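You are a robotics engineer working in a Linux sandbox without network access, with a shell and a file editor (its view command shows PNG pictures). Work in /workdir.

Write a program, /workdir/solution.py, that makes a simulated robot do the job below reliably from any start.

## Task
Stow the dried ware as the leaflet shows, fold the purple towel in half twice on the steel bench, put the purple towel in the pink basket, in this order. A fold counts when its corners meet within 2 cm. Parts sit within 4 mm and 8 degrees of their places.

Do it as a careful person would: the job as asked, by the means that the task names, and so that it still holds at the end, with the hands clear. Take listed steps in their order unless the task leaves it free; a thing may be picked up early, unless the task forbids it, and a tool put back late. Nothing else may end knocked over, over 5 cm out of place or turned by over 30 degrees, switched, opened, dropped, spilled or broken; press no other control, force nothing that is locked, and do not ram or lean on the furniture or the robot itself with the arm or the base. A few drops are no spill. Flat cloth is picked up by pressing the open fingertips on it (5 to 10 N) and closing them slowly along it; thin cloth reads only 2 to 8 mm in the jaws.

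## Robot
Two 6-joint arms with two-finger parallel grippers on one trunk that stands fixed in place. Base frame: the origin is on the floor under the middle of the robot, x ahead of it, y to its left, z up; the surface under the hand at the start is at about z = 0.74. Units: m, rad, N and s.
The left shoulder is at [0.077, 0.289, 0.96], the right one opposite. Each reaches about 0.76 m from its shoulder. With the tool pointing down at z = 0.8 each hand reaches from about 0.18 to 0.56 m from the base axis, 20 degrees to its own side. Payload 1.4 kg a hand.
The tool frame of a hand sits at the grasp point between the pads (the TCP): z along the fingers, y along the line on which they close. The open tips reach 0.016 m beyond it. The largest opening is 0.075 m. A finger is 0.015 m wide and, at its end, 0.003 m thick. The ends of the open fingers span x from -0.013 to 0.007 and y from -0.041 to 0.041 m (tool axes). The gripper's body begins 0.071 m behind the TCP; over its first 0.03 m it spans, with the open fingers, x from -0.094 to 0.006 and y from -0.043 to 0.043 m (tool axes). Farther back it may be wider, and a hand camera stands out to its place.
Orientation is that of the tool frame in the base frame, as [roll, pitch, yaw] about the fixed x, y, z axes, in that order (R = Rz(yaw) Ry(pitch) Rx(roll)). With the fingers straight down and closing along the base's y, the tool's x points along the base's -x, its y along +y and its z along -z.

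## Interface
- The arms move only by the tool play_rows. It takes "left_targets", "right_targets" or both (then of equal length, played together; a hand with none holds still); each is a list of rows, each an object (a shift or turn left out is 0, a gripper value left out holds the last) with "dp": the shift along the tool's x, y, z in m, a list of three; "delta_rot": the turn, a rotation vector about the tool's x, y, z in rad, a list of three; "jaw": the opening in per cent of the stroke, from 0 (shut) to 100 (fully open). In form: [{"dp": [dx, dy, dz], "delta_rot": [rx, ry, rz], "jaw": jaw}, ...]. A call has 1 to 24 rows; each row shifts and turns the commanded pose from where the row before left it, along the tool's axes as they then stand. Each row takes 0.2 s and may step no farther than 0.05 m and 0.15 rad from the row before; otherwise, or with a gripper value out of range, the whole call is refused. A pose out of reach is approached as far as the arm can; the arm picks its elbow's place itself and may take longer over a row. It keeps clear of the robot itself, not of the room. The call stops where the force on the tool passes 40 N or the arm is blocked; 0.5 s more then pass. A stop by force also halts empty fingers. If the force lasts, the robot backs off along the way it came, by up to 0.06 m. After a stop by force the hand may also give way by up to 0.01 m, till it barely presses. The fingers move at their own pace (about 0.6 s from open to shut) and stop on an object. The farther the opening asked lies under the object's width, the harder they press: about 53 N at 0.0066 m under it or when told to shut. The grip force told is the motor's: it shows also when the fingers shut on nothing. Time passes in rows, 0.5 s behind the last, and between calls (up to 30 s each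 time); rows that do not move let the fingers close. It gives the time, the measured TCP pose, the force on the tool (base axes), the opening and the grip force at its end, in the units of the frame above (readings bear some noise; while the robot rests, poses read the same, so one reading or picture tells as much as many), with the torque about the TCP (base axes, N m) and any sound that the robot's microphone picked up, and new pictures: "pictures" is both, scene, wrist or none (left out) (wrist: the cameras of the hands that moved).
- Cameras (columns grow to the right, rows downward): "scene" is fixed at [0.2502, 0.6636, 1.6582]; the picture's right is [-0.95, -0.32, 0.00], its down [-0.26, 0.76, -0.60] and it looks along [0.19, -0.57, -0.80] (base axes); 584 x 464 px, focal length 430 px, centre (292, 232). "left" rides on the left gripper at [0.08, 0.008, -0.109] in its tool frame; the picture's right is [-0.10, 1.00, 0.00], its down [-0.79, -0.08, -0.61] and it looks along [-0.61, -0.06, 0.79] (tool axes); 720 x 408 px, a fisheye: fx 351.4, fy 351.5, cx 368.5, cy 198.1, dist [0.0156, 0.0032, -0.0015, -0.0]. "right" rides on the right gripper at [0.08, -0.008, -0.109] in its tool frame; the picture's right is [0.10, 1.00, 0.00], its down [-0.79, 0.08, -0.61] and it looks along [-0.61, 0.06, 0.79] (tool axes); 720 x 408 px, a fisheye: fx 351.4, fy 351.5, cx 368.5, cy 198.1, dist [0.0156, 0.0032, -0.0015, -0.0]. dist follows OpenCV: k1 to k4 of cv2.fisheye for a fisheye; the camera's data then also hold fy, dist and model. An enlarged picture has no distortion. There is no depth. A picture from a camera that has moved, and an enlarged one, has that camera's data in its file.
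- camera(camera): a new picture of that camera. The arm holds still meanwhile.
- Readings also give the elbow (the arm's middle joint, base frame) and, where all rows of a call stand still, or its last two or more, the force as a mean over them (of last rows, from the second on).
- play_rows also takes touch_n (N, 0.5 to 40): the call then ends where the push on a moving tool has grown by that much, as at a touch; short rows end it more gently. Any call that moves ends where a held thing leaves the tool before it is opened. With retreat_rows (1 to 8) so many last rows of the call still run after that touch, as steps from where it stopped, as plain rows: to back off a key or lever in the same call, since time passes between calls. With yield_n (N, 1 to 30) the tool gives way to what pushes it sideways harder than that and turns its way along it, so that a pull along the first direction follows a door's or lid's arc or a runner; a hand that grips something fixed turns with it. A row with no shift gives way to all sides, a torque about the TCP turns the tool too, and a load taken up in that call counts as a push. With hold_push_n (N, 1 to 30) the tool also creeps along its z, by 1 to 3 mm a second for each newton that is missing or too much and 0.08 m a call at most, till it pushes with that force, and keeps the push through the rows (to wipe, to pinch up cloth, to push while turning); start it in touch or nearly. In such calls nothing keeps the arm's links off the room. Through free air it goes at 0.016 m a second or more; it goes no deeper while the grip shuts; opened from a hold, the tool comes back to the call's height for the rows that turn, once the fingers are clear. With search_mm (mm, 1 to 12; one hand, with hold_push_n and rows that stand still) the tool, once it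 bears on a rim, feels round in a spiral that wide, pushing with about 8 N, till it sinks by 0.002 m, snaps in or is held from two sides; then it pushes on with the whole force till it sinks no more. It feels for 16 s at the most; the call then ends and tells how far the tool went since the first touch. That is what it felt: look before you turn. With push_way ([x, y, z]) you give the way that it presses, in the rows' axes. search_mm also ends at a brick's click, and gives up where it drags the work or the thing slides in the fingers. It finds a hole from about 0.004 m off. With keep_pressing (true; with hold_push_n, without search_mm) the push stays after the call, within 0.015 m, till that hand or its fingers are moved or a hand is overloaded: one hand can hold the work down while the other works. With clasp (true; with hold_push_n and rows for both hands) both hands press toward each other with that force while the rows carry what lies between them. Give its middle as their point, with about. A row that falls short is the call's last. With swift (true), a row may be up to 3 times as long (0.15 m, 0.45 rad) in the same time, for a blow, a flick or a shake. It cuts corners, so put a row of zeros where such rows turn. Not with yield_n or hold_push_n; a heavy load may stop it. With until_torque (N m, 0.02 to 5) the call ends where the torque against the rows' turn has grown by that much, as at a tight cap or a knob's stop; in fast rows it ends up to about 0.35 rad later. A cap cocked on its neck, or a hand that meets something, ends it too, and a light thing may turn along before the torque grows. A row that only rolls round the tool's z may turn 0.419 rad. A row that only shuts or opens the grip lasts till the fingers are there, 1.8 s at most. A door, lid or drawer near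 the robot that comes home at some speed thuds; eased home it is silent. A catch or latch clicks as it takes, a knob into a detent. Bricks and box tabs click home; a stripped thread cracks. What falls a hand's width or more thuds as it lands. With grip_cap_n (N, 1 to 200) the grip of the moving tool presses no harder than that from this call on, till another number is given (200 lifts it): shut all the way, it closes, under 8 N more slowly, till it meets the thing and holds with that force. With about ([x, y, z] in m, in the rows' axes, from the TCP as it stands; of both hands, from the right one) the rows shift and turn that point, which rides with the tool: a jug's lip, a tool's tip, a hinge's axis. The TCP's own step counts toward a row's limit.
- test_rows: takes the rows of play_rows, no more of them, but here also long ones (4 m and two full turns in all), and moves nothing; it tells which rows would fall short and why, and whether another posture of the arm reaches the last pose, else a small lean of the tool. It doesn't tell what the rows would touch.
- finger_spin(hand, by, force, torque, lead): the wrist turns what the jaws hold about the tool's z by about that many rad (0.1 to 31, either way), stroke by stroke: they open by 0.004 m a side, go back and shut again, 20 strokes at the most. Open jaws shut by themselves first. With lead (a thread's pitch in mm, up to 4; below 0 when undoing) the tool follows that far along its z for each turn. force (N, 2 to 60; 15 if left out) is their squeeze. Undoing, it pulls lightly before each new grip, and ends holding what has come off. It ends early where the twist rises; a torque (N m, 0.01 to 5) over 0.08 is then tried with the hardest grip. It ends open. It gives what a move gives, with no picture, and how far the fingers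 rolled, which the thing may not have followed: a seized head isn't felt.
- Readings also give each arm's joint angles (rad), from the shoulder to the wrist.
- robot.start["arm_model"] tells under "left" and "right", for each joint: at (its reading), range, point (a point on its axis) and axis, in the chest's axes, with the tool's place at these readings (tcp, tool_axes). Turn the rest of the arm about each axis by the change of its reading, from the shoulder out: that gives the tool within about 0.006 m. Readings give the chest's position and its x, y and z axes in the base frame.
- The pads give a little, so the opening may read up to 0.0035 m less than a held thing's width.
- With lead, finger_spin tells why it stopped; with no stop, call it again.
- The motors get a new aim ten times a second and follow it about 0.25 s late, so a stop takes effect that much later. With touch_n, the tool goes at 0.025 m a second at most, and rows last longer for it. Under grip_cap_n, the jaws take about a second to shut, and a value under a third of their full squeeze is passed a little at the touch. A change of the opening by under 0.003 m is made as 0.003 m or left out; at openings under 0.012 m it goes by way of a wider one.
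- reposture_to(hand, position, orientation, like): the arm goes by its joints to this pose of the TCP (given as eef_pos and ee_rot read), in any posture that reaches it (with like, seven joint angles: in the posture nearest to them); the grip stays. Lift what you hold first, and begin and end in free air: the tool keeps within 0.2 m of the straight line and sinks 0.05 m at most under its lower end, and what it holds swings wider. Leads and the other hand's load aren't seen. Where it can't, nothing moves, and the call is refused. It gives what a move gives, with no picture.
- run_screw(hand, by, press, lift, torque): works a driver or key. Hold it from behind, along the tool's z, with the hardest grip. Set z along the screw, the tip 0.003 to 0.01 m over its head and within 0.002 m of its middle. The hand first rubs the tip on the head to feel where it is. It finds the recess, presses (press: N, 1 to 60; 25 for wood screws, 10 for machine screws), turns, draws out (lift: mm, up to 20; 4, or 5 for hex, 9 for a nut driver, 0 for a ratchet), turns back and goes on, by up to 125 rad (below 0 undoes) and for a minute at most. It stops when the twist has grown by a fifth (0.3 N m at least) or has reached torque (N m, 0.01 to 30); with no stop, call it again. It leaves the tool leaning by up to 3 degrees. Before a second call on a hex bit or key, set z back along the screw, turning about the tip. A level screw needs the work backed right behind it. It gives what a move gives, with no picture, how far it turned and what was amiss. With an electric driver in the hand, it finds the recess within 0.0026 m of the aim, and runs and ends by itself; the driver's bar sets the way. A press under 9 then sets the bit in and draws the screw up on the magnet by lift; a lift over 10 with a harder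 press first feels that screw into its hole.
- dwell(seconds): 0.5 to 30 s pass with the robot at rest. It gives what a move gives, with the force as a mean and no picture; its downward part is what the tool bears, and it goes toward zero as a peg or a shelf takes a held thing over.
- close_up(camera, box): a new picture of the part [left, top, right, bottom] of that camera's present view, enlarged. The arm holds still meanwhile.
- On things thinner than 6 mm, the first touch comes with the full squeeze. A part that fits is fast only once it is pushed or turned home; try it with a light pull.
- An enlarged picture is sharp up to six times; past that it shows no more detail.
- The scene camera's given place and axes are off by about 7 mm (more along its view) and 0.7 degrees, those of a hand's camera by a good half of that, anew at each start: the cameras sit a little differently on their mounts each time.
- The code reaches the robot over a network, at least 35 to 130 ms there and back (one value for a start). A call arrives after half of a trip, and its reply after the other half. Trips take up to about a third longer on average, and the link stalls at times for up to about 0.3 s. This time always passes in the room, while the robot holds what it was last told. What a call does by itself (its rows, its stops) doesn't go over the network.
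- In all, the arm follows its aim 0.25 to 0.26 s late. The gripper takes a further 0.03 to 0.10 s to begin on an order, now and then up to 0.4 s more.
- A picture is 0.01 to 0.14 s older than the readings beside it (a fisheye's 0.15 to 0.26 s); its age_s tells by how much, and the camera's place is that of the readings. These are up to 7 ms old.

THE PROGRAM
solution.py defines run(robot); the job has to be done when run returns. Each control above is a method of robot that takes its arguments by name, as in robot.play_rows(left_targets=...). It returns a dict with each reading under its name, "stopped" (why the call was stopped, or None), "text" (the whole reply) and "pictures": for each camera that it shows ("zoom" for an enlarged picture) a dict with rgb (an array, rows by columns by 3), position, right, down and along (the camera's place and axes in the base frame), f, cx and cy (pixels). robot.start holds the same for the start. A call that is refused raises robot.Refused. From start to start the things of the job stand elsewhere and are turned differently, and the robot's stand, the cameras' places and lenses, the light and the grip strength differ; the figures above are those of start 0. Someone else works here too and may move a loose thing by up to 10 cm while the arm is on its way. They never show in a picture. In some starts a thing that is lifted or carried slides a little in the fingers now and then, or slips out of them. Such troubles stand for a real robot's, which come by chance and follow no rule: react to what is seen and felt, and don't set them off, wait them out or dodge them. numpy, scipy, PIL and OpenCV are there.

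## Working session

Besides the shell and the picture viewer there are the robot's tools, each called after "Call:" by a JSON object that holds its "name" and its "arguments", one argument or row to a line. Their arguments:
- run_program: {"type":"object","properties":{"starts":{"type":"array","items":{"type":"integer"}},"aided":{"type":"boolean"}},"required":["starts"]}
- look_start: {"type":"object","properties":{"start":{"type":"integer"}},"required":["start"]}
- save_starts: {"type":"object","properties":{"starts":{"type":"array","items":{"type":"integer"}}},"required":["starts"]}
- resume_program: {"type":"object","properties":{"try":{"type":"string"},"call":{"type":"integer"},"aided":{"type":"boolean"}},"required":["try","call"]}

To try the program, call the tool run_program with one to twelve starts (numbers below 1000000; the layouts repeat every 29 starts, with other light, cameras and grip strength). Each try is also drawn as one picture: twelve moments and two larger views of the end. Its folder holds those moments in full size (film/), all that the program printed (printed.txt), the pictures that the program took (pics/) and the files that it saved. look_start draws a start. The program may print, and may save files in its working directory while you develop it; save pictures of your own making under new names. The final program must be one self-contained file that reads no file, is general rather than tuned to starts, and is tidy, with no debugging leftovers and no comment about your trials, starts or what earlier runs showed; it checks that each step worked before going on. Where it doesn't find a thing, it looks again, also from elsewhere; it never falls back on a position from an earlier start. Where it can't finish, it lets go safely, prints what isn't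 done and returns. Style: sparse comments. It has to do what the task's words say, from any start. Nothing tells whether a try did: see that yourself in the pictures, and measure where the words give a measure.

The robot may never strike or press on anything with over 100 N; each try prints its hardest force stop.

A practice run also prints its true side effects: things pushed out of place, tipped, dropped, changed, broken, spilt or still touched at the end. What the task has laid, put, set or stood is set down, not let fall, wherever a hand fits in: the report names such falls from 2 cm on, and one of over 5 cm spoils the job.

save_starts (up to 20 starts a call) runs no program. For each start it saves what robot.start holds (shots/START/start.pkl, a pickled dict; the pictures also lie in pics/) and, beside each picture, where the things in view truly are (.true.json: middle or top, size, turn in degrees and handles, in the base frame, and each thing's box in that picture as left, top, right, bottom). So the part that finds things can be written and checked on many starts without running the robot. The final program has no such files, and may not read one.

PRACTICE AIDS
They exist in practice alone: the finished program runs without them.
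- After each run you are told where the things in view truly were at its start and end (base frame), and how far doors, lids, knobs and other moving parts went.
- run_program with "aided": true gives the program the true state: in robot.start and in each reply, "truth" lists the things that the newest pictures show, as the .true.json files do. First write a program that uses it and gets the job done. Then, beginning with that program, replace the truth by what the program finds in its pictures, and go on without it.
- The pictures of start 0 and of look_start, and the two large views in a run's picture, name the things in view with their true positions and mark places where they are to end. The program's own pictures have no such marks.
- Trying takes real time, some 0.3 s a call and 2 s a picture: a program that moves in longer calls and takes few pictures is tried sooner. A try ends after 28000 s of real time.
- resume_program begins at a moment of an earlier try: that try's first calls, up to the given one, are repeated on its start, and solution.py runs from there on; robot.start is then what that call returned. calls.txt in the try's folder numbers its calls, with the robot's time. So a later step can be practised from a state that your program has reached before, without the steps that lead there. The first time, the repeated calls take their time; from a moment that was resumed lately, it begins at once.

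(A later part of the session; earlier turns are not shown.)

```bash
cd /workdir && cat src/g_shape.py src/dev.py src/h_main.py e6.py e3.py e7.py l3.sh tl.sh mk.sh
```

```text
SIDE = 0.275
AHEAD, ASIDE = vec(1, 0, 0), vec(0, 1, 0)


def pink(rgb):
    r, g, b = np.moveaxis(cv2.GaussianBlur(rgb, (0, 0), 1).astype(np.float32) + 4, -1, 0)
    return cv2.morphologyEx(((r > 1.35 * g) & (r > 1.1 * b) & (b > 0.95 * g) & (r > 45)).astype(np.uint8), cv2.MORPH_OPEN, np.ones((3, 3))) > 0


def straight(points):
    """The middle of some points, the direction from the first to the last, and how far they stray from that line."""
    middle = points.mean(0)
    way = np.linalg.svd(points - middle, full_matrices=False)[2][0]
    return middle, way * np.sign(way @ (points[-1] - points[0])), np.abs(np.cross(points - middle, way)[:, 2]).max()


def crossing(a, way_a, b, way_b):
    return a + way_a * np.cross(b - a, way_b)[2] / (np.cross(way_a, way_b)[2] + 1e-12)


class Corner:
    """A corner of an outline, with the edges that leave it clockwise and anticlockwise."""

    def __init__(self, shape, index):
        (a, self.back, stray_a), (b, self.forth, stray_b) = (
            straight(shape.outline.take(index + s * np.arange(5, 29), 0, mode="wrap")) for s in (-1, 1))
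        self.index, self.p = index, crossing(a, self.back, b, self.forth)
        self.angle = np.degrees(np.arccos(np.clip(self.back @ self.forth, -1, 1)))
        self.blunt = np.linalg.norm(shape.outline - self.p, axis=1).min()
        self.stray = max(stray_a, stray_b)
        self.raised = (np.linalg.norm(shape.disputed - self.p, axis=1) < 0.025).sum() * Shape.CELL ** 2 / 0.05
        self.doubt = abs(self.angle - 90) / 40 + (self.blunt + self.stray + self.raised) / 0.012


class Shape:
    """The patch of a colour on a level: what some pictures show in that colour, and none in another."""

    CELL, HALF = 0.001, 300

    def __init__(self, views, around, colour=purple, z=BENCH + 0.003):
        self.origin = at(around, z) - self.HALF * self.CELL * vec(1, 1, 0)
        cells = self.places(np.dstack(np.indices((2 * self.HALF,) * 2)))
        yes, no = np.zeros((2, *cells.shape[:2]), bool)
        for view in views:
            u = view.project(cells)
            seen = view.sees(u) & (sample(view.room, u) > 0)
            coloured = sample(colour(view.rgb).astype(np.float32), u) > 0.5
            yes, no = yes | (seen & coloured), no | (seen & ~coloured)
        patch = cv2.morphologyEx((yes & ~no).astype(np.uint8), cv2.MORPH_CLOSE, np.ones((3, 3)))
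        outline = max(cv2.findContours(patch, cv2.RETR_EXTERNAL, cv2.CHAIN_APPROX_NONE)[0], key=cv2.contourArea, default=None)
        self.area = 0.0 if outline is None else cv2.contourArea(outline) * self.CELL ** 2
        if self.area < 0.001:
            raise Again("it is not in view")
        filled = cv2.drawContours(np.zeros_like(patch), [outline], 0, 1, -1)
        self.middle = self.places(np.argwhere(filled).mean(0))
        self.disputed = self.places(np.argwhere(yes & no & (filled == 0)))
        outline = ndimage.gaussian_filter1d(outline[:, 0, ::-1].astype(float), 1.5, axis=0, mode="wrap")
        length = np.r_[0, np.linalg.norm(np.diff(outline, axis=0), axis=1).cumsum()]
        outline = np.c_[[np.interp(np.arange(0, length[-1]), length, v) for v in outline.T]].T
        self.sure = ndimage.maximum_filter(no, 5)[tuple(outline.round().astype(int).T)]
        self.outline = self.places(outline)

    def places(self, cells):
        return self.origin + self.CELL * cells @ np.eye(3)[:2]

    def corners(self):
        """The outline's outward corners, anticlockwise."""
        before, after = (unit(np.roll(self.outline, 22 * s, 0) - np.roll(self.outline, 3 * s, 0)) for s in (1, -1))
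        bend = np.arctan2(np.cross(after, before)[:, 2], -(before * after).sum(1))
        peaks = (bend > 0.8) & (bend == ndimage.maximum_filter1d(bend, 31, mode="wrap"))
        peaks &= ndimage.minimum_filter1d(self.sure, 45, mode="wrap")
        return [Corner(self, i) for i in np.flatnonzero(peaks)]

    def box(self):
        """The middle, axes and sides (the longer first) of the least rectangle around it."""
        middle, sides, angle = cv2.minAreaRect(self.outline[:, :2].astype(np.float32))
        return at(middle, BENCH), about(UP, angle + 90 * (sides[0] < sides[1])), np.sort(sides)[::-1]

import pickle, os, time
np.set_printoptions(precision=4,suppress=True,linewidth=200)
LOGF=open('log.txt','w')
def log(*a):
    print(*a,file=LOGF,flush=True)
def state(b,tag='',arms=None):
    for a in arms or b.arms:
        p,R=a.pose; g=a.goal()
        log('%6.1f'%b.reply['time_s'],tag,a.side[0],p,'err',np.round((p-g[0])*1000,1),np.round(np.degrees(turn_of(R@g[1].T)),1),'F',a.force,'gap',a.gap,b.reply[a.side+'_grip_force'],b.reply['stopped'] or '')
def things(rep,name): return [t for t in rep.get('truth',[]) if name in t['name']]
class Tape:
    "records every call, so that a run can be replayed offline"
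    def __init__(s,robot): s.r=robot; s.start=robot.start; s.calls=[]; s.Refused=robot.Refused; s.truth={}
    def __getattr__(s,name):
        def f(**k):
            r=getattr(s.r,name)(**k); s.calls.append((name,k,dict(r,pictures={c:dict(p,rgb=None) for c,p in r.get('pictures',{}).items()}))); s.last=r
            if r.get('stopped'): log('   STOP',name,r['stopped'])
            return r
        return f
    def save(s): pickle.dump((s.start,s.calls),open('tape.pkl','wb'))
def szoom(robot,P,w):
    c=Camera(robot.start['pictures']['scene'])
    u,v=c.project(P); w=w*c.f[0]/np.linalg.norm(P-c.p); h=w*464/584
    u=np.clip(u,w/2,584-w/2); v=np.clip(v,h/2,464-h/2)
    return robot.close_up(camera='scene',box=[int(u-w/2),int(v-h/2),int(u+w/2),int(v+h/2)])
def wzoom(room,view,P,w):
    u,v=view.project(P); h=min(w,400); u=np.clip(u,w/2,720-w/2); v=np.clip(v,h/2,408-h/2)
    return View(room.robot.close_up(camera=view.arm.side,box=[int(u-w/2),int(v-h/2),int(u+w/2),int(v+h/2)])['pictures']['zoom'],view.arm)
def report(room):
    for a in room.body.arms:
        log(a.side,'off',np.degrees(a.x[:6]).round(2),'foot',(a.x[6:9]*1e3).round(1),np.degrees(a.x[9:11]).round(2),'mount',(a.x[11:14]*1e3).round(1),np.degrees(a.x[14:17]).round(2),'sag',np.degrees(a.x[17:]).round(2))
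    log(' '.join(v.arm.side[0]+':'+''.join(t.kind.name[0] for t in v.marks) for v in room.views))
    log([(t.kind.name,*np.round(t.p[:2]*1e3).astype(int).tolist()) for t in room.things])
STANDXY=[]
def tr(rep,kind,near):
    for t in things(rep,'stand'): STANDXY[:]=[vec(*t['centre'][:2],.74)+(0,.1247,0)]
    T=things(rep,{'bowl':'bowl','small basin':'small nest','large basin':'large nest'}[kind.name])
    if T and STANDXY:
        T=sorted(T,key=lambda t:np.linalg.norm(vec(*t['centre'])-near-(0,0,.2)) if dist(t['centre'],near)<.12 else 9)[:1]
        log('   TRUE',[(np.round((vec(*t['centre'])-STANDXY[0])*1e3,1).tolist(),t['tilt']) for t in T])

def tru(rep,last=2):
    for t in things(rep,'stand'): STANDXY[:]=[vec(*t['centre'][:2],.74)+(0,.1247,0)]
    T=[t for t in rep.get('truth',[]) if ('bowl' in t['name'] or 'basin' in t['name']) and STANDXY and dist(t['centre'],STANDXY[0])<.03]
    T.sort(key=lambda t:t['centre'][2]+(-.02 if 'large' in t['name'] else -.01 if 'small' in t['name'] else 0))
    return ' '.join('%s(%.0f %.0f %.0f|%d,%.0f)'%(t['name'][0].upper(),*((vec(*t['centre'])-STANDXY[0])*1e3-(0,0,t['size'][2]*500)),t['tilt'],(t['yaw']+11.25)%22.5-11.25) for t in T[-last:])
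def checkpoint(name,robot,obj):
    room=obj if isinstance(obj,Room) else obj.room; r=room.robot
    room.robot=room.body.robot=room.body.left.robot=room.body.right.robot=None
    for v in room.views: v.shed()
    import types,sys
    class P(pickle.Pickler):
        def persistent_id(s,o):
            if isinstance(o,(type,Kind)):
                for k,v in G.items():
                    if v is o: return k
    P(open(name+'.ck','wb')).dump(obj); log('checkpoint',name,len(robot.calls))
    room.robot=room.body.robot=room.body.left.robot=room.body.right.robot=r
def restore(path,robot):
    class U(pickle.Unpickler):
        def persistent_load(s,k): return G[k]
    obj=U(open(path,'rb')).load(); room=obj if isinstance(obj,Room) else obj.room
    room.robot=room.body.robot=room.body.left.robot=room.body.right.robot=robot
    return obj
G=globals()
def lnear(rep,p):
    T=things(rep,'ladle'); return min(T,key=lambda t:np.linalg.norm(vec(*t['centre'])-p)) if T else None
def ltru(rep,p):
    t=lnear(rep,p); return t and '(%.0f %.0f %.0f) yaw %d tilt %d'%(*(vec(*t['centre'])*1e3),t['yaw'],t['tilt'])
LCENTRE=vec(.09,0,.009)
def lerr(rep,l):
    t=lnear(rep,l.point(*LCENTRE))
    return t and 'err%s yaw %d/%d tilt %d/%.0f'%(((l.point(*LCENTRE)-t['centre'])*1e3).round(0),t['yaw'],bearing(l.R[:,0]),t['tilt'],np.degrees(np.arccos((l.R@CUP_AXES)[2,2])))
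def htru(rep):
    for t in things(rep,'stand'): STANDXY[:]=[vec(*t['centre'][:2],.74)+(0,.1247,0)]
    return ' '.join('(%.0f %.0f %.0f|%d,%d)'%(*((vec(*t['centre'])-STANDXY[0])*1e3),t['yaw'],t['tilt']) for t in things(rep,'ladle') if t['centre'][2]>.82)
def variant(tag):
    i=0
    while True:
        try: os.mkdir('/workdir/var/%s_%d'%(tag,i)); return i
        except FileExistsError: i+=1
def towel(rep,room):
    for t in things(rep,'stand'): STANDXY[:]=[vec(*t['centre'][:2],.74)+(0,.1242,0)]
    T=things(rep,'towel')
    if T: return np.array(T[0]['own_corners'])+at(room.stand.p-STANDXY[0],0),T[0]
    return None,None
def tlog(tag,rep,room):
    c,t=towel(rep,room)
    log('%6.1f'%room.body.reply['time_s'],tag,t and ' | '.join('%.0f %.0f %.0f'%tuple((p-(0,0,.74))*1e3) for p in c)+' open %.2f top %.0f'%(t['lies_open'],(t['top_z']-.74)*1e3),'gap',*['%.1f'%(a.gap*1e3) for a in room.body.arms]); return c
def resumed(robot,path):
    room=restore(path,robot); b=room.body; b.take(robot.start)
    for a in b.arms: a.aim=a.read_pose()
    STANDXY[:]=[room.sxy]; return room
def tipzoom(room,arm,w=260,name=None):
    cam=Camera(dict(rgb=np.zeros((408,720,3)),f=351.4,cx=360,cy=204,dist=[.0156,.0032,-.0015,0]),*arm.camera_in_hand()); u,v=cam.project(vec(0,0,.012))
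    return room.robot.close_up(camera=arm.side,box=[int(u-w/2),int(max(0,v-w/2)),int(u+w/2),int(max(0,v-w/2)+w)])
TUNE={}; SHOTS=[]
def keep(tag,job,views,shape):
    c=tlog(tag,job.room.robot.last,job.room) if tag=='see' else towel(job.room.robot.last,job.room)[0]
    if tag=='see' and c is not None: log('   GAPS',gaps(c))
    SHOTS.append([dict(tag=tag,data=dict(v.data,rgb=cv2.imencode('.png',v.rgb)[1]),p=v.p,R=v.R,hand=v.hand,gap=v.gap,truth=c,around=shape.middle) for v in views])
def gaps(c):
    d=np.linalg.norm((c[:,None]-c)[...,:2],axis=2)
    return ' '.join('%s%s(%.0f %.0f %.0f)'%('ABCD'[i],'ABCD'[j],*((c[j]-c[i])*1e3)) for i in range(4) for j in range(i+1,4) if d[i,j]<.07)
def rel(tag,p,job,way,across,which):
    c=towel(job.room.robot.last,job.room)[0]
    if c is not None: log('   REL',tag,' '.join('%s(%.0f %.0f %.0f)'%(k,(c['ABCD'.index(k)]-p)@way*1e3,(c['ABCD'.index(k)]-p)@across*1e3,(c['ABCD'.index(k)][2]-.74)*1e3) for k in which))
def own(job,facing):
    c,t=towel(job.room.robot.last,job.room); R=about(UP,-facing-90)
    return t and ' '.join('%s(%.0f %.0f %.0f)'%('ABCD'[j],*(R@(c[j]-c[0])*1e3)) for j in (1,2,3))+' top %.0f MAX %.0f'%((t['top_z']-.74)*1e3,np.linalg.norm(c[:,None]-c,axis=2).max()*1e3)
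def peek(job,arm,P,az,tilt,distance=.16,w=150):
    "a close side view of a place"
    p,R=job.room.vantage(arm,P,tool(az,tilt),distance,28)
    job.travel(arm,p,R,.86,jaw=OPEN,rest=3); v=job.room.snap(arm); u=v.project(P); h=w
    x,y=np.clip(u[0],w/2,720-w/2),np.clip(u[1],h/2,408-h/2)
    return job.room.robot.close_up(camera=arm.side,box=[int(x-w/2),int(y-h/2),int(x+w/2),int(y+h/2)])
def ytru(rep,thing):
    T=[t for t in rep.get('truth',[]) if ('bowl' in t['name'] or 'basin' in t['name'])]
    if not T or thing.kind is LADLE: return ''
    t=min(T,key=lambda t:np.linalg.norm(vec(*t['centre'])-thing.point(0,0,.027)))
    return 'yawerr %.1f'%((t['yaw']-bearing(thing.R[:,0])+11.25)%22.5-11.25)


STEPS = (("stacking the basins and bowls", Stacking), ("hanging the ladles", Hanging),
         ("folding the towel and putting it in the basket", Folding))


def surveyed(body):
    for swing in (0, 12, -12):
        with suppress(Again):
            room = Room(body)
            room.survey(swing)
            return room
    raise GiveUp("the stand and the ware were not found")


def clear_hands(room):
    job = Job(room)
    for arm in sorted(room.body.arms, key=lambda arm: arm.p[2]):
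        if arm.p[2] < 0.86:
            job.withdraw(arm)
        with suppress(Again):
            job.park(arm, jaw=OPEN)


def run(robot):
    body, room, steps = Robot(robot), None, list(STEPS)
    try:
        room = surveyed(body)
        while steps:
            steps[0][1](room).run()
            steps.pop(0)
        print("Done: the ware is stowed, and the towel lies folded in the basket.")
    except (GiveUp, Again) as why:
        print(f"Stopped, because {why}. Not done: {'; '.join(name for name, _ in steps)}.")
    if room:
        clear_hands(room)
F=dict(zoom=1,d=.055,far=.017,arch=.048,roll=48,gap=.045,push=6,z=.006,rise=.001,lean=30,z2=.024,al=.041,short=.016,h=.095,r1=-30,g2=.025,s2=.03,u2=.01); F['in']=.014
def run(robot):
  robot=Tape(robot); TUNE.update(F)
  try:
    room=resumed(robot,'/workdir/runs/049_start14/room.ck'); b=room.body; job=Folding(room); job.last_seen=vec(.33,-.11,BENCH)
    job.second_fold(job.see()); job.folds_in(job.see())
  except (Again,GiveUp) as e: log('END',e,b.reply['text'][b.reply['text'].find('hand out')-6:][:200])
def run(robot):
  robot=Tape(robot); T0=time.time(); TUNE.update(dry=1,tries=6); V=variant('e49')
  TUNE.update({'lean':34,'push':8,'dr':1,'h0':0,'x2':-.001,'y2':.003,'z2':.024,'g2':.04,'b2':0,'u2':.012,'s2':.035,'r1':-55,'gap':.048,'in':-.003,'r0':4,'y1':.0045,'al':.025,'pin':.04,'pinx':0,'ping':0})
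  TUNE.update([{},{'h0':.0036},{'h0':.005,'r0':6}][V%3])
  log(V,TUNE)
  try:
    b=Robot(robot); room=Room(b); room.survey(); job=Folding(room)
    for c in robot.calls: towel(c[2],room)
    room.sxy=STANDXY[0]; checkpoint('room',robot,room)
    job.run()
    for i,(f,t) in enumerate(((-90,-10),(-10,-90))):
      shape=job.see()
      if job.folds_in(shape)!=2: break
      middle,axes,_=shape.box(); f+=(bearing(axes[:,0])-f+45)%90-45
      TUNE.update(off=[.026,.016][(V+i)%2],tp=10)
      job.move_over(middle,f,vec(.39,job.lane+.02,BENCH),t,36,[])
  except (Again,GiveUp) as e: log('END',e,b.reply['text'][b.reply['text'].find('hand out')-6:][:200])
  finally: log('wall',time.time()-T0,'cpu',time.process_time()); robot.save(); pickle.dump(SHOTS,open('shots.pkl','wb'))
def run(robot):
  robot=Tape(robot); T0=time.time(); TUNE.update(y1=0)
  try:
    b=Robot(robot); room=surveyed(b); report(room)
    for c in robot.calls: tru(c[2]); towel(c[2],room)
    room.sxy=STANDXY[0]
    st=Stacking(room); st.run(); log('END1',tru(robot.last,9),b.reply['time_s'],time.time()-T0)
    h=Hanging(room); h.run(); log('END2',htru(robot.last),b.reply['time_s'],time.time()-T0)
    job=Folding(room); job.park(b.right); log('calls',len(robot.calls))
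    basket=job.find_basket(); log('END3',basket,[(t['centre'],t['yaw']) for t in things(robot.last,'pink')],room.stand.p-STANDXY[0])
    for _ in range(4):
      shape=job.see()
      if job.folds_in(shape): break
      try: job.first_fold(job.hem_of(shape))
      except Again as e: log('   AGAIN',e); job.put_down()
    b.dwell(); checkpoint('room',robot,room)
  except (Again,GiveUp) as e: log('END',e,b.reply['text'][b.reply['text'].find('hand out')-6:][:200])
  finally: log('wall',time.time()-T0,'cpu',time.process_time(),__import__('resource').getrusage(0).ru_maxrss/1e3); robot.save(); pickle.dump(SHOTS,open('shots.pkl','wb'))
#!/bin/bash
d=$(ls -d runs/* | tail -1); echo $d; cat $d/log.txt | sed -e 's/^ *//' -e 's/REL //' | cut -c1-150; python3 - $d $@ <<'F'
import sys,glob,cv2
from mont import mont
d=sys.argv[1]; fs=sorted(glob.glob(d+'/pics/*zoom.png')+sorted(glob.glob(d+'/pics/*right.png')+glob.glob(d+'/pics/*left.png'))[-int(sys.argv[2]) if len(sys.argv)>2 else -2:])
ims=[]
for f in fs:
    im=cv2.imread(f); im=(255*(im/255.)**.7).astype('uint8')
    if im.shape[1]==720: im=im[::-1,::-1]
    h=340; ims.append(cv2.copyMakeBorder(cv2.resize(im,(420,int(420*im.shape[0]/im.shape[1])),interpolation=cv2.INTER_AREA),0,420,0,0,cv2.BORDER_CONSTANT)[:420])
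cv2.imwrite('v/a.png',mont(ims,4 if len(ims)>6 else 3,.75 if len(ims)>6 else .9,labels=[f[-12:] for f in fs]))
F
date
#!/bin/bash
n=${1:-$(ls runs | tail -1 | cut -c1-3)}
for d in $(for x in runs/${n}_*; do echo "$(head -1 $x/log.txt | cut -d' ' -f1) $x"; done | sort -n | cut -d' ' -f2); do echo "== $d $(head -1 $d/log.txt | cut -c1-3)"; sed -n '/ far /,$p' $d/log.txt | awk '/CYC/{c=1} !(c&&/GAPS/)' | grep -E "${2:-GAPS|REL|CYC|AGAIN|END|slide}" | sed -e 's/^ *//' -e 's/GAPS //' -e 's/REL //' -e 's/CYC //' -e 's/ BD(.*//' | cut -c1-130; done; date
#!/bin/bash
# dev build: core + dev helpers + e.py
cat src/[a-h]_*.py src/dev.py ${1:-e.py} > solution.py; python3 -m py_compile solution.py
```

```bash
cd /workdir; diff src/g_towel.py old_g_towel_hook.py | head -150; df -h /workdir | tail -1
```

```text
125,128c125,135
<     def slide_jaws(self, arm, gap, still, **options):
<         """Brings the jaws to a gap; the finger that lies toward still keeps its place."""
<         side = arm.R[:, 1] * np.sign(arm.R[:, 1] @ still)
<         for _ in range(3):
---
>     def gather(self, arm, p, R, inward, push):
>         """Pleats an edge: the inner finger holds the layers still, and the outer one keeps to the bench."""
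>         options = self.press({arm: (p, R)}, 0.005, push)
>         side = np.sign(R[:, 1] @ inward)
>         inner = lambda gap: vec(0, side * (gap / 2 + 0.0015) * TUNE['dr'], TIP)
>         roll = lambda gap: np.degrees(np.arcsin(TUNE['h0'] / max(gap + 0.003, 0.014)))
>         for _ in range(4):
>             (p, R), first, axis, rows = arm.aim, arm.gap, arm.R.T @ np.cross(inward, UP), []
>             for gap in np.linspace(first, 0, int(first / 0.004) + 2)[1:]:
>                 rolled = R @ about(axis, roll(gap) - roll(first))
>                 rows.append(arm.row_to((p + R @ inner(first) - rolled @ inner(max(gap, 0.006)), rolled), gap))
130,181c137,139
<                 change = arm.gap - gap
<                 return self.body.grip([arm], gap, int(abs(change) / 0.004) + 1, side * change / 2, **options)
< 
<     def mouth(self, view, corner, inward, way):
<         """Where an edge is raised clear of the bench, as the bench shows under it from the side; and how high."""
<         along, depth = np.arange(0, 0.125, 0.001), np.arange(-0.03, 0.05, 0.001)
<         cells = at(corner, BENCH + 0.001) - along[:, None, None] * way + depth[:, None] * inward
<         begins = depth[(np.c_[sample(purple(view.rgb).astype(np.float32), view.project(cells)), np.ones(len(along))] > 0.5).argmax(1).clip(max=len(depth) - 1)]
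<         edge = np.percentile(begins[8:], 20)
<         clear = ndimage.minimum_filter1d(begins - edge, 15)[20:105]
<         best = 20 + round(np.flatnonzero(clear > 0.7 * clear.max() - 1e-6).mean())
<         slope = (view.p[2] - BENCH) / ((corner - view.p) @ inward)
<         log('   REL mouth', best, 'edge %.0f high %.0f' % (edge * 1e3, clear[best - 20] * slope * 1e3), ((begins[::5] - edge) * slope * 1e3).round().astype(int).tolist())
<         return at(corner, BENCH) - along[best] * way + edge * inward, clear[best - 20] * slope
< 
<     def clamp(self, arm, corner, inward, way, lean, layers):
<         """Takes all layers flat between the fingers, by the edge that leaves a corner against way.
<         The other hand raises an arch in that edge, and one finger is slid under it."""
<         body, helper, thick = self.body, self.other(arm), 0.002 * layers
<         P = TUNE
<         spot = at(corner, BENCH + 0.002) + P['d'] * inward - (P['far'] + OPEN / 2) * way
<         R = min((tool(bearing(-inward), tilt) for tilt in range(0, 41, 4)), key=lambda R: awkward(helper, spot, R) + 0.5 * R[2, 2])
<         rolled = about(np.cross(inward, UP), P['roll']) @ tool(bearing(way), lean)
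<         lower = rolled[:, 1] * -np.sign(rolled[2, 1])
<         self.travel(arm, *self.room.vantage(arm, spot - P['d'] * inward, tool(bearing(inward), 30), 0.26), jaw=OPEN)
<         self.hover({helper: (spot, R)}, OPEN)
<         rel('before', corner, self, way, inward, 'ABCD')
<         options = self.press({helper: (spot, R)}, thick, P['push'])
<         self.slide_jaws(helper, P['arch'], way, keep_pressing=True, **options)
<         slid = at(helper.p + TIP * helper.R[:, 2] - spot - (OPEN - helper.gap) / 2 * way, 0)
<         rel('arched', corner, self, way, inward, 'ABCD'); log('   REL slid', (slid * 1e3).round())
<         view = self.room.look(arm)
<         mouth, high = self.mouth(view, corner + slid, inward, way)
<         P.get('zoom') and wzoom(self.room, view, mouth, 200)
<         if high < 0.007:
<             raise Again("the edge does not rise")
<         pose = lambda depth, z: (mouth + depth * inward + z * UP - rolled @ vec(0.003 * np.sign(-rolled[2, 0]), 0, TIP) - (P['gap'] / 2 + 0.0025) * lower, rolled)
<         body.move({arm: [pose(-0.05, 0.06), pose(-0.012, P['z'] + 0.004)]}, step=0.025, jaw=P['gap'], rest=3)
<         self.room.look(arm)
<         body.trim(arm, *pose(-0.008, P['z']), 0.001, 3)
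<         P.get('zoom') and tipzoom(self.room, arm)
<         body.shift(arm, (0.008 + P['in']) * inward + P['rise'] * UP, step=0.005, rest=1)
<         log('   REL in', ((arm.p - pose(P['in'], 0)[0]) * 1e3).round(1), arm.force); rel('scooped', corner, self, way, inward, 'ABCD')
<         P.get('zoom') and tipzoom(self.room, arm)
<         self.slide_jaws(helper, OPEN, way, **options)
<         rel('flat', corner, self, way, inward, 'ABCD')
<         self.slide_jaws(arm, 0, lower)
<         rel('shut', corner, self, way, inward, 'ABCD'); log('   REL gap %.1f' % (1e3 * arm.gap))
<         P.get('zoom') and tipzoom(self.room, arm)
<         body.shift(helper, 0.04 * UP + 0.02 * inward, step=0.015)
<         self.park(helper)
<         return rolled
---
>                 self.body.play({arm: rows}, **options)
>                 break
>         tlog('pinched', self.body.reply, self.room)
286,293c244,266
<         """The right hand folds the right end over the left one."""
<         arm, (middle, axes, _), P = self.body.right, shape.box(), TUNE
<         across = axes[:, 0] * np.sign(axes[1, 0])
<         way, corners = np.cross(across, UP), shape.corners()
<         right, left = (min(corners, key=lambda c: dist(c.p, middle + SIDE / 4 * way + s * SIDE / 2 * across)).p for s in (-1, 1))
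<         R = self.clamp(arm, right, across, way, P['lean'], 2)
<         start = arm.p + TIP * arm.R[:, 2]
<         rel('grip', start, self, way, across, 'ABCD')
---
>         """The right hand folds the left end over the right one."""
>         arm, (middle, axes, _) = self.body.right, shape.box()
>         across = axes[:, 0] * -np.sign(axes[1, 0])
>         way, corners = np.cross(UP, across), shape.corners()
>         left, right = (min(corners, key=lambda c: dist(c.p, middle + SIDE / 4 * way + s * SIDE / 2 * across)).p for s in (-1, 1))
>         EDGE_GAP, AL, R0, R1 = TUNE['gap'], TUNE['al'], TUNE['r0'], TUNE['r1']
>         start = at(left, BENCH + 0.003) - AL * way + (EDGE_GAP / 2 + TUNE['in']) * across
>         rolled = lambda roll: about(-way, roll) @ tool(bearing(way), TUNE['lean'])
>         log('   fold2', left, right, bearing(way), awkward(arm, start, rolled(R0)))
>         self.park(self.other(arm))
>         view, = self.hover({arm: (start, rolled(R0))}, EDGE_GAP)
>         seen = self.corner_near([view], left, 0.025, LAYER).p
>         log('   hover', ((seen - left) * 1e3).round(1))
>         if abs((seen - left) @ across) > 0.008:
>             raise Again("the towel was moved")
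>         rel('before', start, self, way, across, 'ABCD')
>         self.gather(arm, start, rolled(R0), across, TUNE['push'])
>         rel('after ', start, self, way, across, 'ABCD'); log('   REL moved', ((arm.p + TIP * arm.R[:, 2] - start) * 1e3 @ np.c_[way, across, UP]).round(), 'roll %.0f' % np.degrees(np.arcsin(arm.R[:, 2] @ across)))
>         if arm.gap < 0.0037:
>             self.body.grip([arm], EDGE_GAP, 10, 0.002 * UP)
>             raise Again("only one layer is in the fingers")
>         start = at(arm.p + TIP * arm.R[:, 2], BENCH)
>         rel('grip', start, self, way, across, 'BC')
296,303c269,280
<             end = at(target, BENCH + P['z2']) - P['al'] * way - P['short'] * across
<             return [(start + (end - start) * (1 - np.cos(t)) / 2 + P['h'] * np.sin(t) * UP,
<                      about(way, (P['r1'] - P['roll']) * t / np.pi) @ R) for t in np.radians(angles)]
< 
<         self.carry({arm: arc(left, [15, 35, 60, 90])}, step=0.015, rest=3)
<         self.room.snap(arm); P.get('zoom') and szoom(self.room.robot, at(middle, 0.8), 0.45)
<         rel('top', left, self, way, across, 'ABCD')
<         self.carry({arm: arc(left, [120, 145, 165, 180])}, True, step=0.013)
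---
>             pleat = SIDE - (target - start) @ across
>             end = at(target, BENCH + TUNE['z2']) - (AL + TUNE['x2']) * way - (pleat + TUNE['y2']) * across
>             return [(start + (end - start) * (1 - np.cos(t)) / 2 + 0.095 * np.sin(t) * UP, rolled(R0 + (R1 - R0) * t / np.pi))
>                     for t in np.radians(angles)]
> 
>         right = right - 0.4 * EDGE_GAP * across
>         self.carry({arm: arc(right, [15, 35, 60, 90])}, step=0.015, rest=3)
>         with suppress(Again):
>             right = self.corner_near([self.room.snap(arm)], right, 0.03, LAYER).p
>         rel('target', right, self, way, across, 'AD')
>         self.carry({arm: arc(right, [120, 145, 165, 180])}, True, step=0.013)
>         log('   REL pleat %.0f' % (1e3 * (SIDE - (right - start) @ across)))
305,310c282,292
<         P.get('zoom') and tipzoom(self.room, arm)
<         self.body.grip([arm], P['g2'], 4)
<         rel('open', left, self, way, across, 'ABCD')
<         self.body.shift(arm, P['s2'] * across + P['u2'] * UP, step=0.006)
<         rel('out', left, self, way, across, 'ABCD')
<         self.body.shift(arm, 0.05 * UP, step=0.015)
---
>         helper, pin = self.other(arm), at(arm.p + TIP * arm.R[:, 2], BENCH + 0.006) - TUNE['pin'] * across + TUNE['pinx'] * way
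>         R = min((tool(az, lean) for az in (-75, -60, -45) for lean in range(24, 45, 4)), key=lambda R: awkward(helper, pin, R) + R[2, 2])
>         self.travel(helper, *tips(pin + 0.06 * UP - 0.02 * across, R), jaw=TUNE['ping'], rest=3)
>         self.room.look(helper)
>         self.body.go(helper, *tips(pin + 0.02 * UP, R), step=0.015, rest=1)
>         self.body.trim(helper, *tips(pin + 0.02 * UP, R), 0.002, 1)
>         self.body.shift(helper, -0.025 * UP, step=0.006, rest=2)
>         rel('pinned', arm.p + TIP * arm.R[:, 2], self, way, across, 'ABCD'); log('   REL pin', ((helper.p - tips(pin, R)[0]) * 1e3).round(), helper.force)
>         self.let_go([arm], TUNE['g2'], TUNE['b2'] * across + TUNE['u2'] * UP, TUNE['s2'] * across)
>         rel('left it', right, self, way, across, 'ABCD'); self.room.snap(helper)
>         self.body.shift(helper, 0.05 * UP, step=0.01)
/dev/vda        252G  6.0G   76G   8% /
```

```bash
cd /workdir && ./tl.sh 049 'GAPS|REL (before|after|grip|target|tips|left it|pleat)|AGAIN' | cut -c1-120 | head -130
```

```text
== runs/049_start4 0 {
AD(1 -4 9) BC(2 -1 12)
before A(22 250) B(23 -24) C(25 -23) D(23 254) gap 47.8
after  A(25 243) B(31 -6) C(37 2) D(27 244) gap 4.6
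grip B(15 -17) C(21 -9) gap 4.6
target A(-2 -0) D(-0 1) gap 4.3
pleat 39
tips A(19 37) B(7 -20) C(17 -3) D(22 38) gap 4.3
left it A(-2 0) B(2 -3) C(2 10) D(1 1) gap 40.5
AB(5 1 10) AC(5 -11 8) AD(4 -1 4) BC(0 -12 -2)
AB(5 1 10) AC(5 -11 8) AD(4 -1 4) BC(0 -12 -2)
== runs/049_start3 1 {
AD(0 -4 9) BC(1 -1 11)
before A(24 251) B(23 -21) C(24 -20) D(24 255) gap 47.7
after  A(25 245) B(28 1) C(34 4) D(26 246) gap 5.1
grip B(13 -9) C(20 -5) gap 5.1
target A(-0 3) D(2 4) gap 5.1
pleat 38
tips A(21 41) B(12 -3) C(17 4) D(22 42) gap 4.8
left it A(-1 9) B(-2 6) C(-0 12) D(2 10) gap 40.0
AB(2 2 10) AC(2 -5 7) AD(3 -1 3) BC(0 -7 -3)
AB(2 2 10) AC(2 -5 7) AD(3 -1 3) BC(0 -7 -3)
== runs/049_start14 2 {
AD(0 -1 9) BC(-2 1 11)
before A(27 256) B(26 -20) C(24 -21) D(27 257) gap 47.9
after  A(28 251) B(28 10) C(33 10) D(28 251) gap 5.3
grip B(15 -6) C(20 -6) gap 5.3
target A(1 2) D(1 2) gap 4.9
pleat 34
tips A(23 36) B(18 -14) C(20 -5) D(24 35) gap 4.6
left it A(1 6) B(6 -8) C(3 6) D(3 6) gap 39.9
AB(10 6 16) AC(5 -8 7) AD(1 0 4) BC(-5 -14 -9)
AB(10 6 16) AC(5 -8 7) AD(1 0 4) BC(-5 -14 -9)
== runs/049_start1 3 {
AD(1 -1 9) BC(-2 3 14)
before A(22 250) B(25 -21) C(23 -24) D(23 251) gap 48.2
after  A(24 240) B(38 2) C(38 -4) D(26 238) gap 6.6
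grip B(20 -7) C(21 -13) gap 6.6
target A(-5 3) D(-3 1) gap 5.0
pleat 43
tips A(16 46) B(14 -12) C(17 -4) D(18 44) gap 4.6
left it A(-7 8) B(10 -19) C(5 0) D(-5 6) gap 39.6
AB(15 25 28) AC(13 6 27) AD(2 2 8) BC(-2 -19 -1)
AB(15 25 28) AC(13 6 27) AD(2 2 8) BC(-2 -19 -1)
== runs/049_start0 4 {
AD(2 -2 9) BC(-1 1 11)
before A(22 251) B(24 -21) C(23 -22) D(24 253) gap 47.6
after  A(23 247) B(35 10) C(32 -10) D(26 246) gap 3.1
AGAIN only one layer is in the fingers
AD(3 1 9) BC(2 5 3)
before A(22 250) B(22 -16) C(23 -21) D(25 249) gap 47.6
after  A(22 248) B(32 11) C(35 9) D(25 247) gap 7.0
grip B(17 -2) C(20 -4) gap 7.0
target A(-0 3) D(3 2) gap 5.9
pleat 33
tips A(23 33) B(13 -6) C(18 5) D(27 32) gap 4.3
left it A(3 3) B(-9 10) C(-12 33) D(6 2) gap 40.2
AB(-11 -7 17) AC(-15 -29 1) AD(4 1 7) BC(-4 -22 -16)
AB(-11 -7 17) AC(-15 -29 1) AD(4 1 7) BC(-4 -22 -16)
== runs/049_start6 5 {
AD(-2 -3 9) BC(8 -3 10)
before A(25 246) B(17 -24) C(25 -22) D(23 249) gap 47.6
after  A(22 247) B(24 -3) C(34 3) D(20 250) gap 4.7
grip B(10 -14) C(20 -8) gap 4.7
target A(-9 30) D(-11 33) gap 4.4
pleat 56
tips A(20 83) B(8 -18) C(15 -8) D(18 85) gap 4.4
left it A(-1 27) B(-5 -18) C(-5 -4) D(-2 29) gap 40.3
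AB(1 44 12) AC(0 31 8) AD(-1 -2 7) BC(-1 -13 -4)
AB(1 44 12) AC(0 31 8) AD(-1 -2 7) BC(-1 -13 -4)
== runs/049_start15 6 {
AD(1 -1 9) BC(2 -1 10)
before A(21 250) B(22 -23) C(24 -22) D(22 251) gap 47.9
after  A(26 242) B(16 6) C(33 6) D(26 242) gap 4.8
grip B(-1 -5) C(16 -5) gap 4.8
target A(-2 -0) D(-1 -0) gap 4.8
pleat 41
tips A(16 43) B(-4 -5) C(13 7) D(17 44) gap 4.8
left it A(-5 2) B(-2 -2) C(-1 11) D(-3 3) gap 39.6
AB(2 4 16) AC(3 -9 9) AD(2 -1 3) BC(1 -13 -7)
AB(2 4 16) AC(3 -9 9) AD(2 -1 3) BC(1 -13 -7)
== runs/049_start9 7 {
AD(-1 -2 8) BC(2 0 13)
before A(23 252) B(22 -21) C(24 -21) D(22 254) gap 48.4
after  A(25 245) B(29 9) C(35 2) D(24 246) gap 6.8
grip B(13 -4) C(19 -11) gap 6.8
target A(-1 2) D(-2 3) gap 4.8
pleat 41
tips A(21 41) B(10 -4) C(17 -1) D(21 42) gap 4.4
left it A(-2 6) B(-0 3) C(-1 16) D(-2 7) gap 40.0
AB(2 4 11) AC(1 -10 8) AD(0 -1 4) BC(-1 -14 -3)
AB(2 4 11) AC(1 -10 8) AD(0 -1 4) BC(-1 -14 -3)
== runs/049_start2 8 {
AD(8 1 9) BC(10 -2 10)
before A(15 252) B(16 -26) C(26 -25) D(23 250) gap 48.4
after  A(12 252) B(28 17) C(32 4) D(19 253) gap 2.2
AGAIN only one layer is in the fingers
AD(7 0 9) BC(11 -8 7)
before A(16 238) B(12 -36) C(23 -29) D(22 238) gap 48.4
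after  A(13 239) B(26 9) C(36 13) D(21 240) gap 2.5
AGAIN only one layer is in the fingers
AD(8 0 9) BC(14 -20 2)
before A(35 252) B(29 -23) C(46 -5) D(43 251) gap 48.4
after  A(38 241) B(31 1) C(50 15) D(45 242) gap 4.3
grip B(18 -18) C(37 -5) gap 4.3
target A(-8 2) D(-1 3) gap 4.0
pleat 56
tips A(13 59) B(13 -3) C(33 25) D(21 59) gap 3.7
left it A(-9 6) B(8 -30) C(15 -24) D(-0 6) gap 39.7
AB(24 34 15) AC(28 26 1) AD(9 -3 5) BC(4 -8 -14)
AB(24 34 15) AC(28 26 1) AD(9 -3 5) BC(4 -8 -14)
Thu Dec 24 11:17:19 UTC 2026
```

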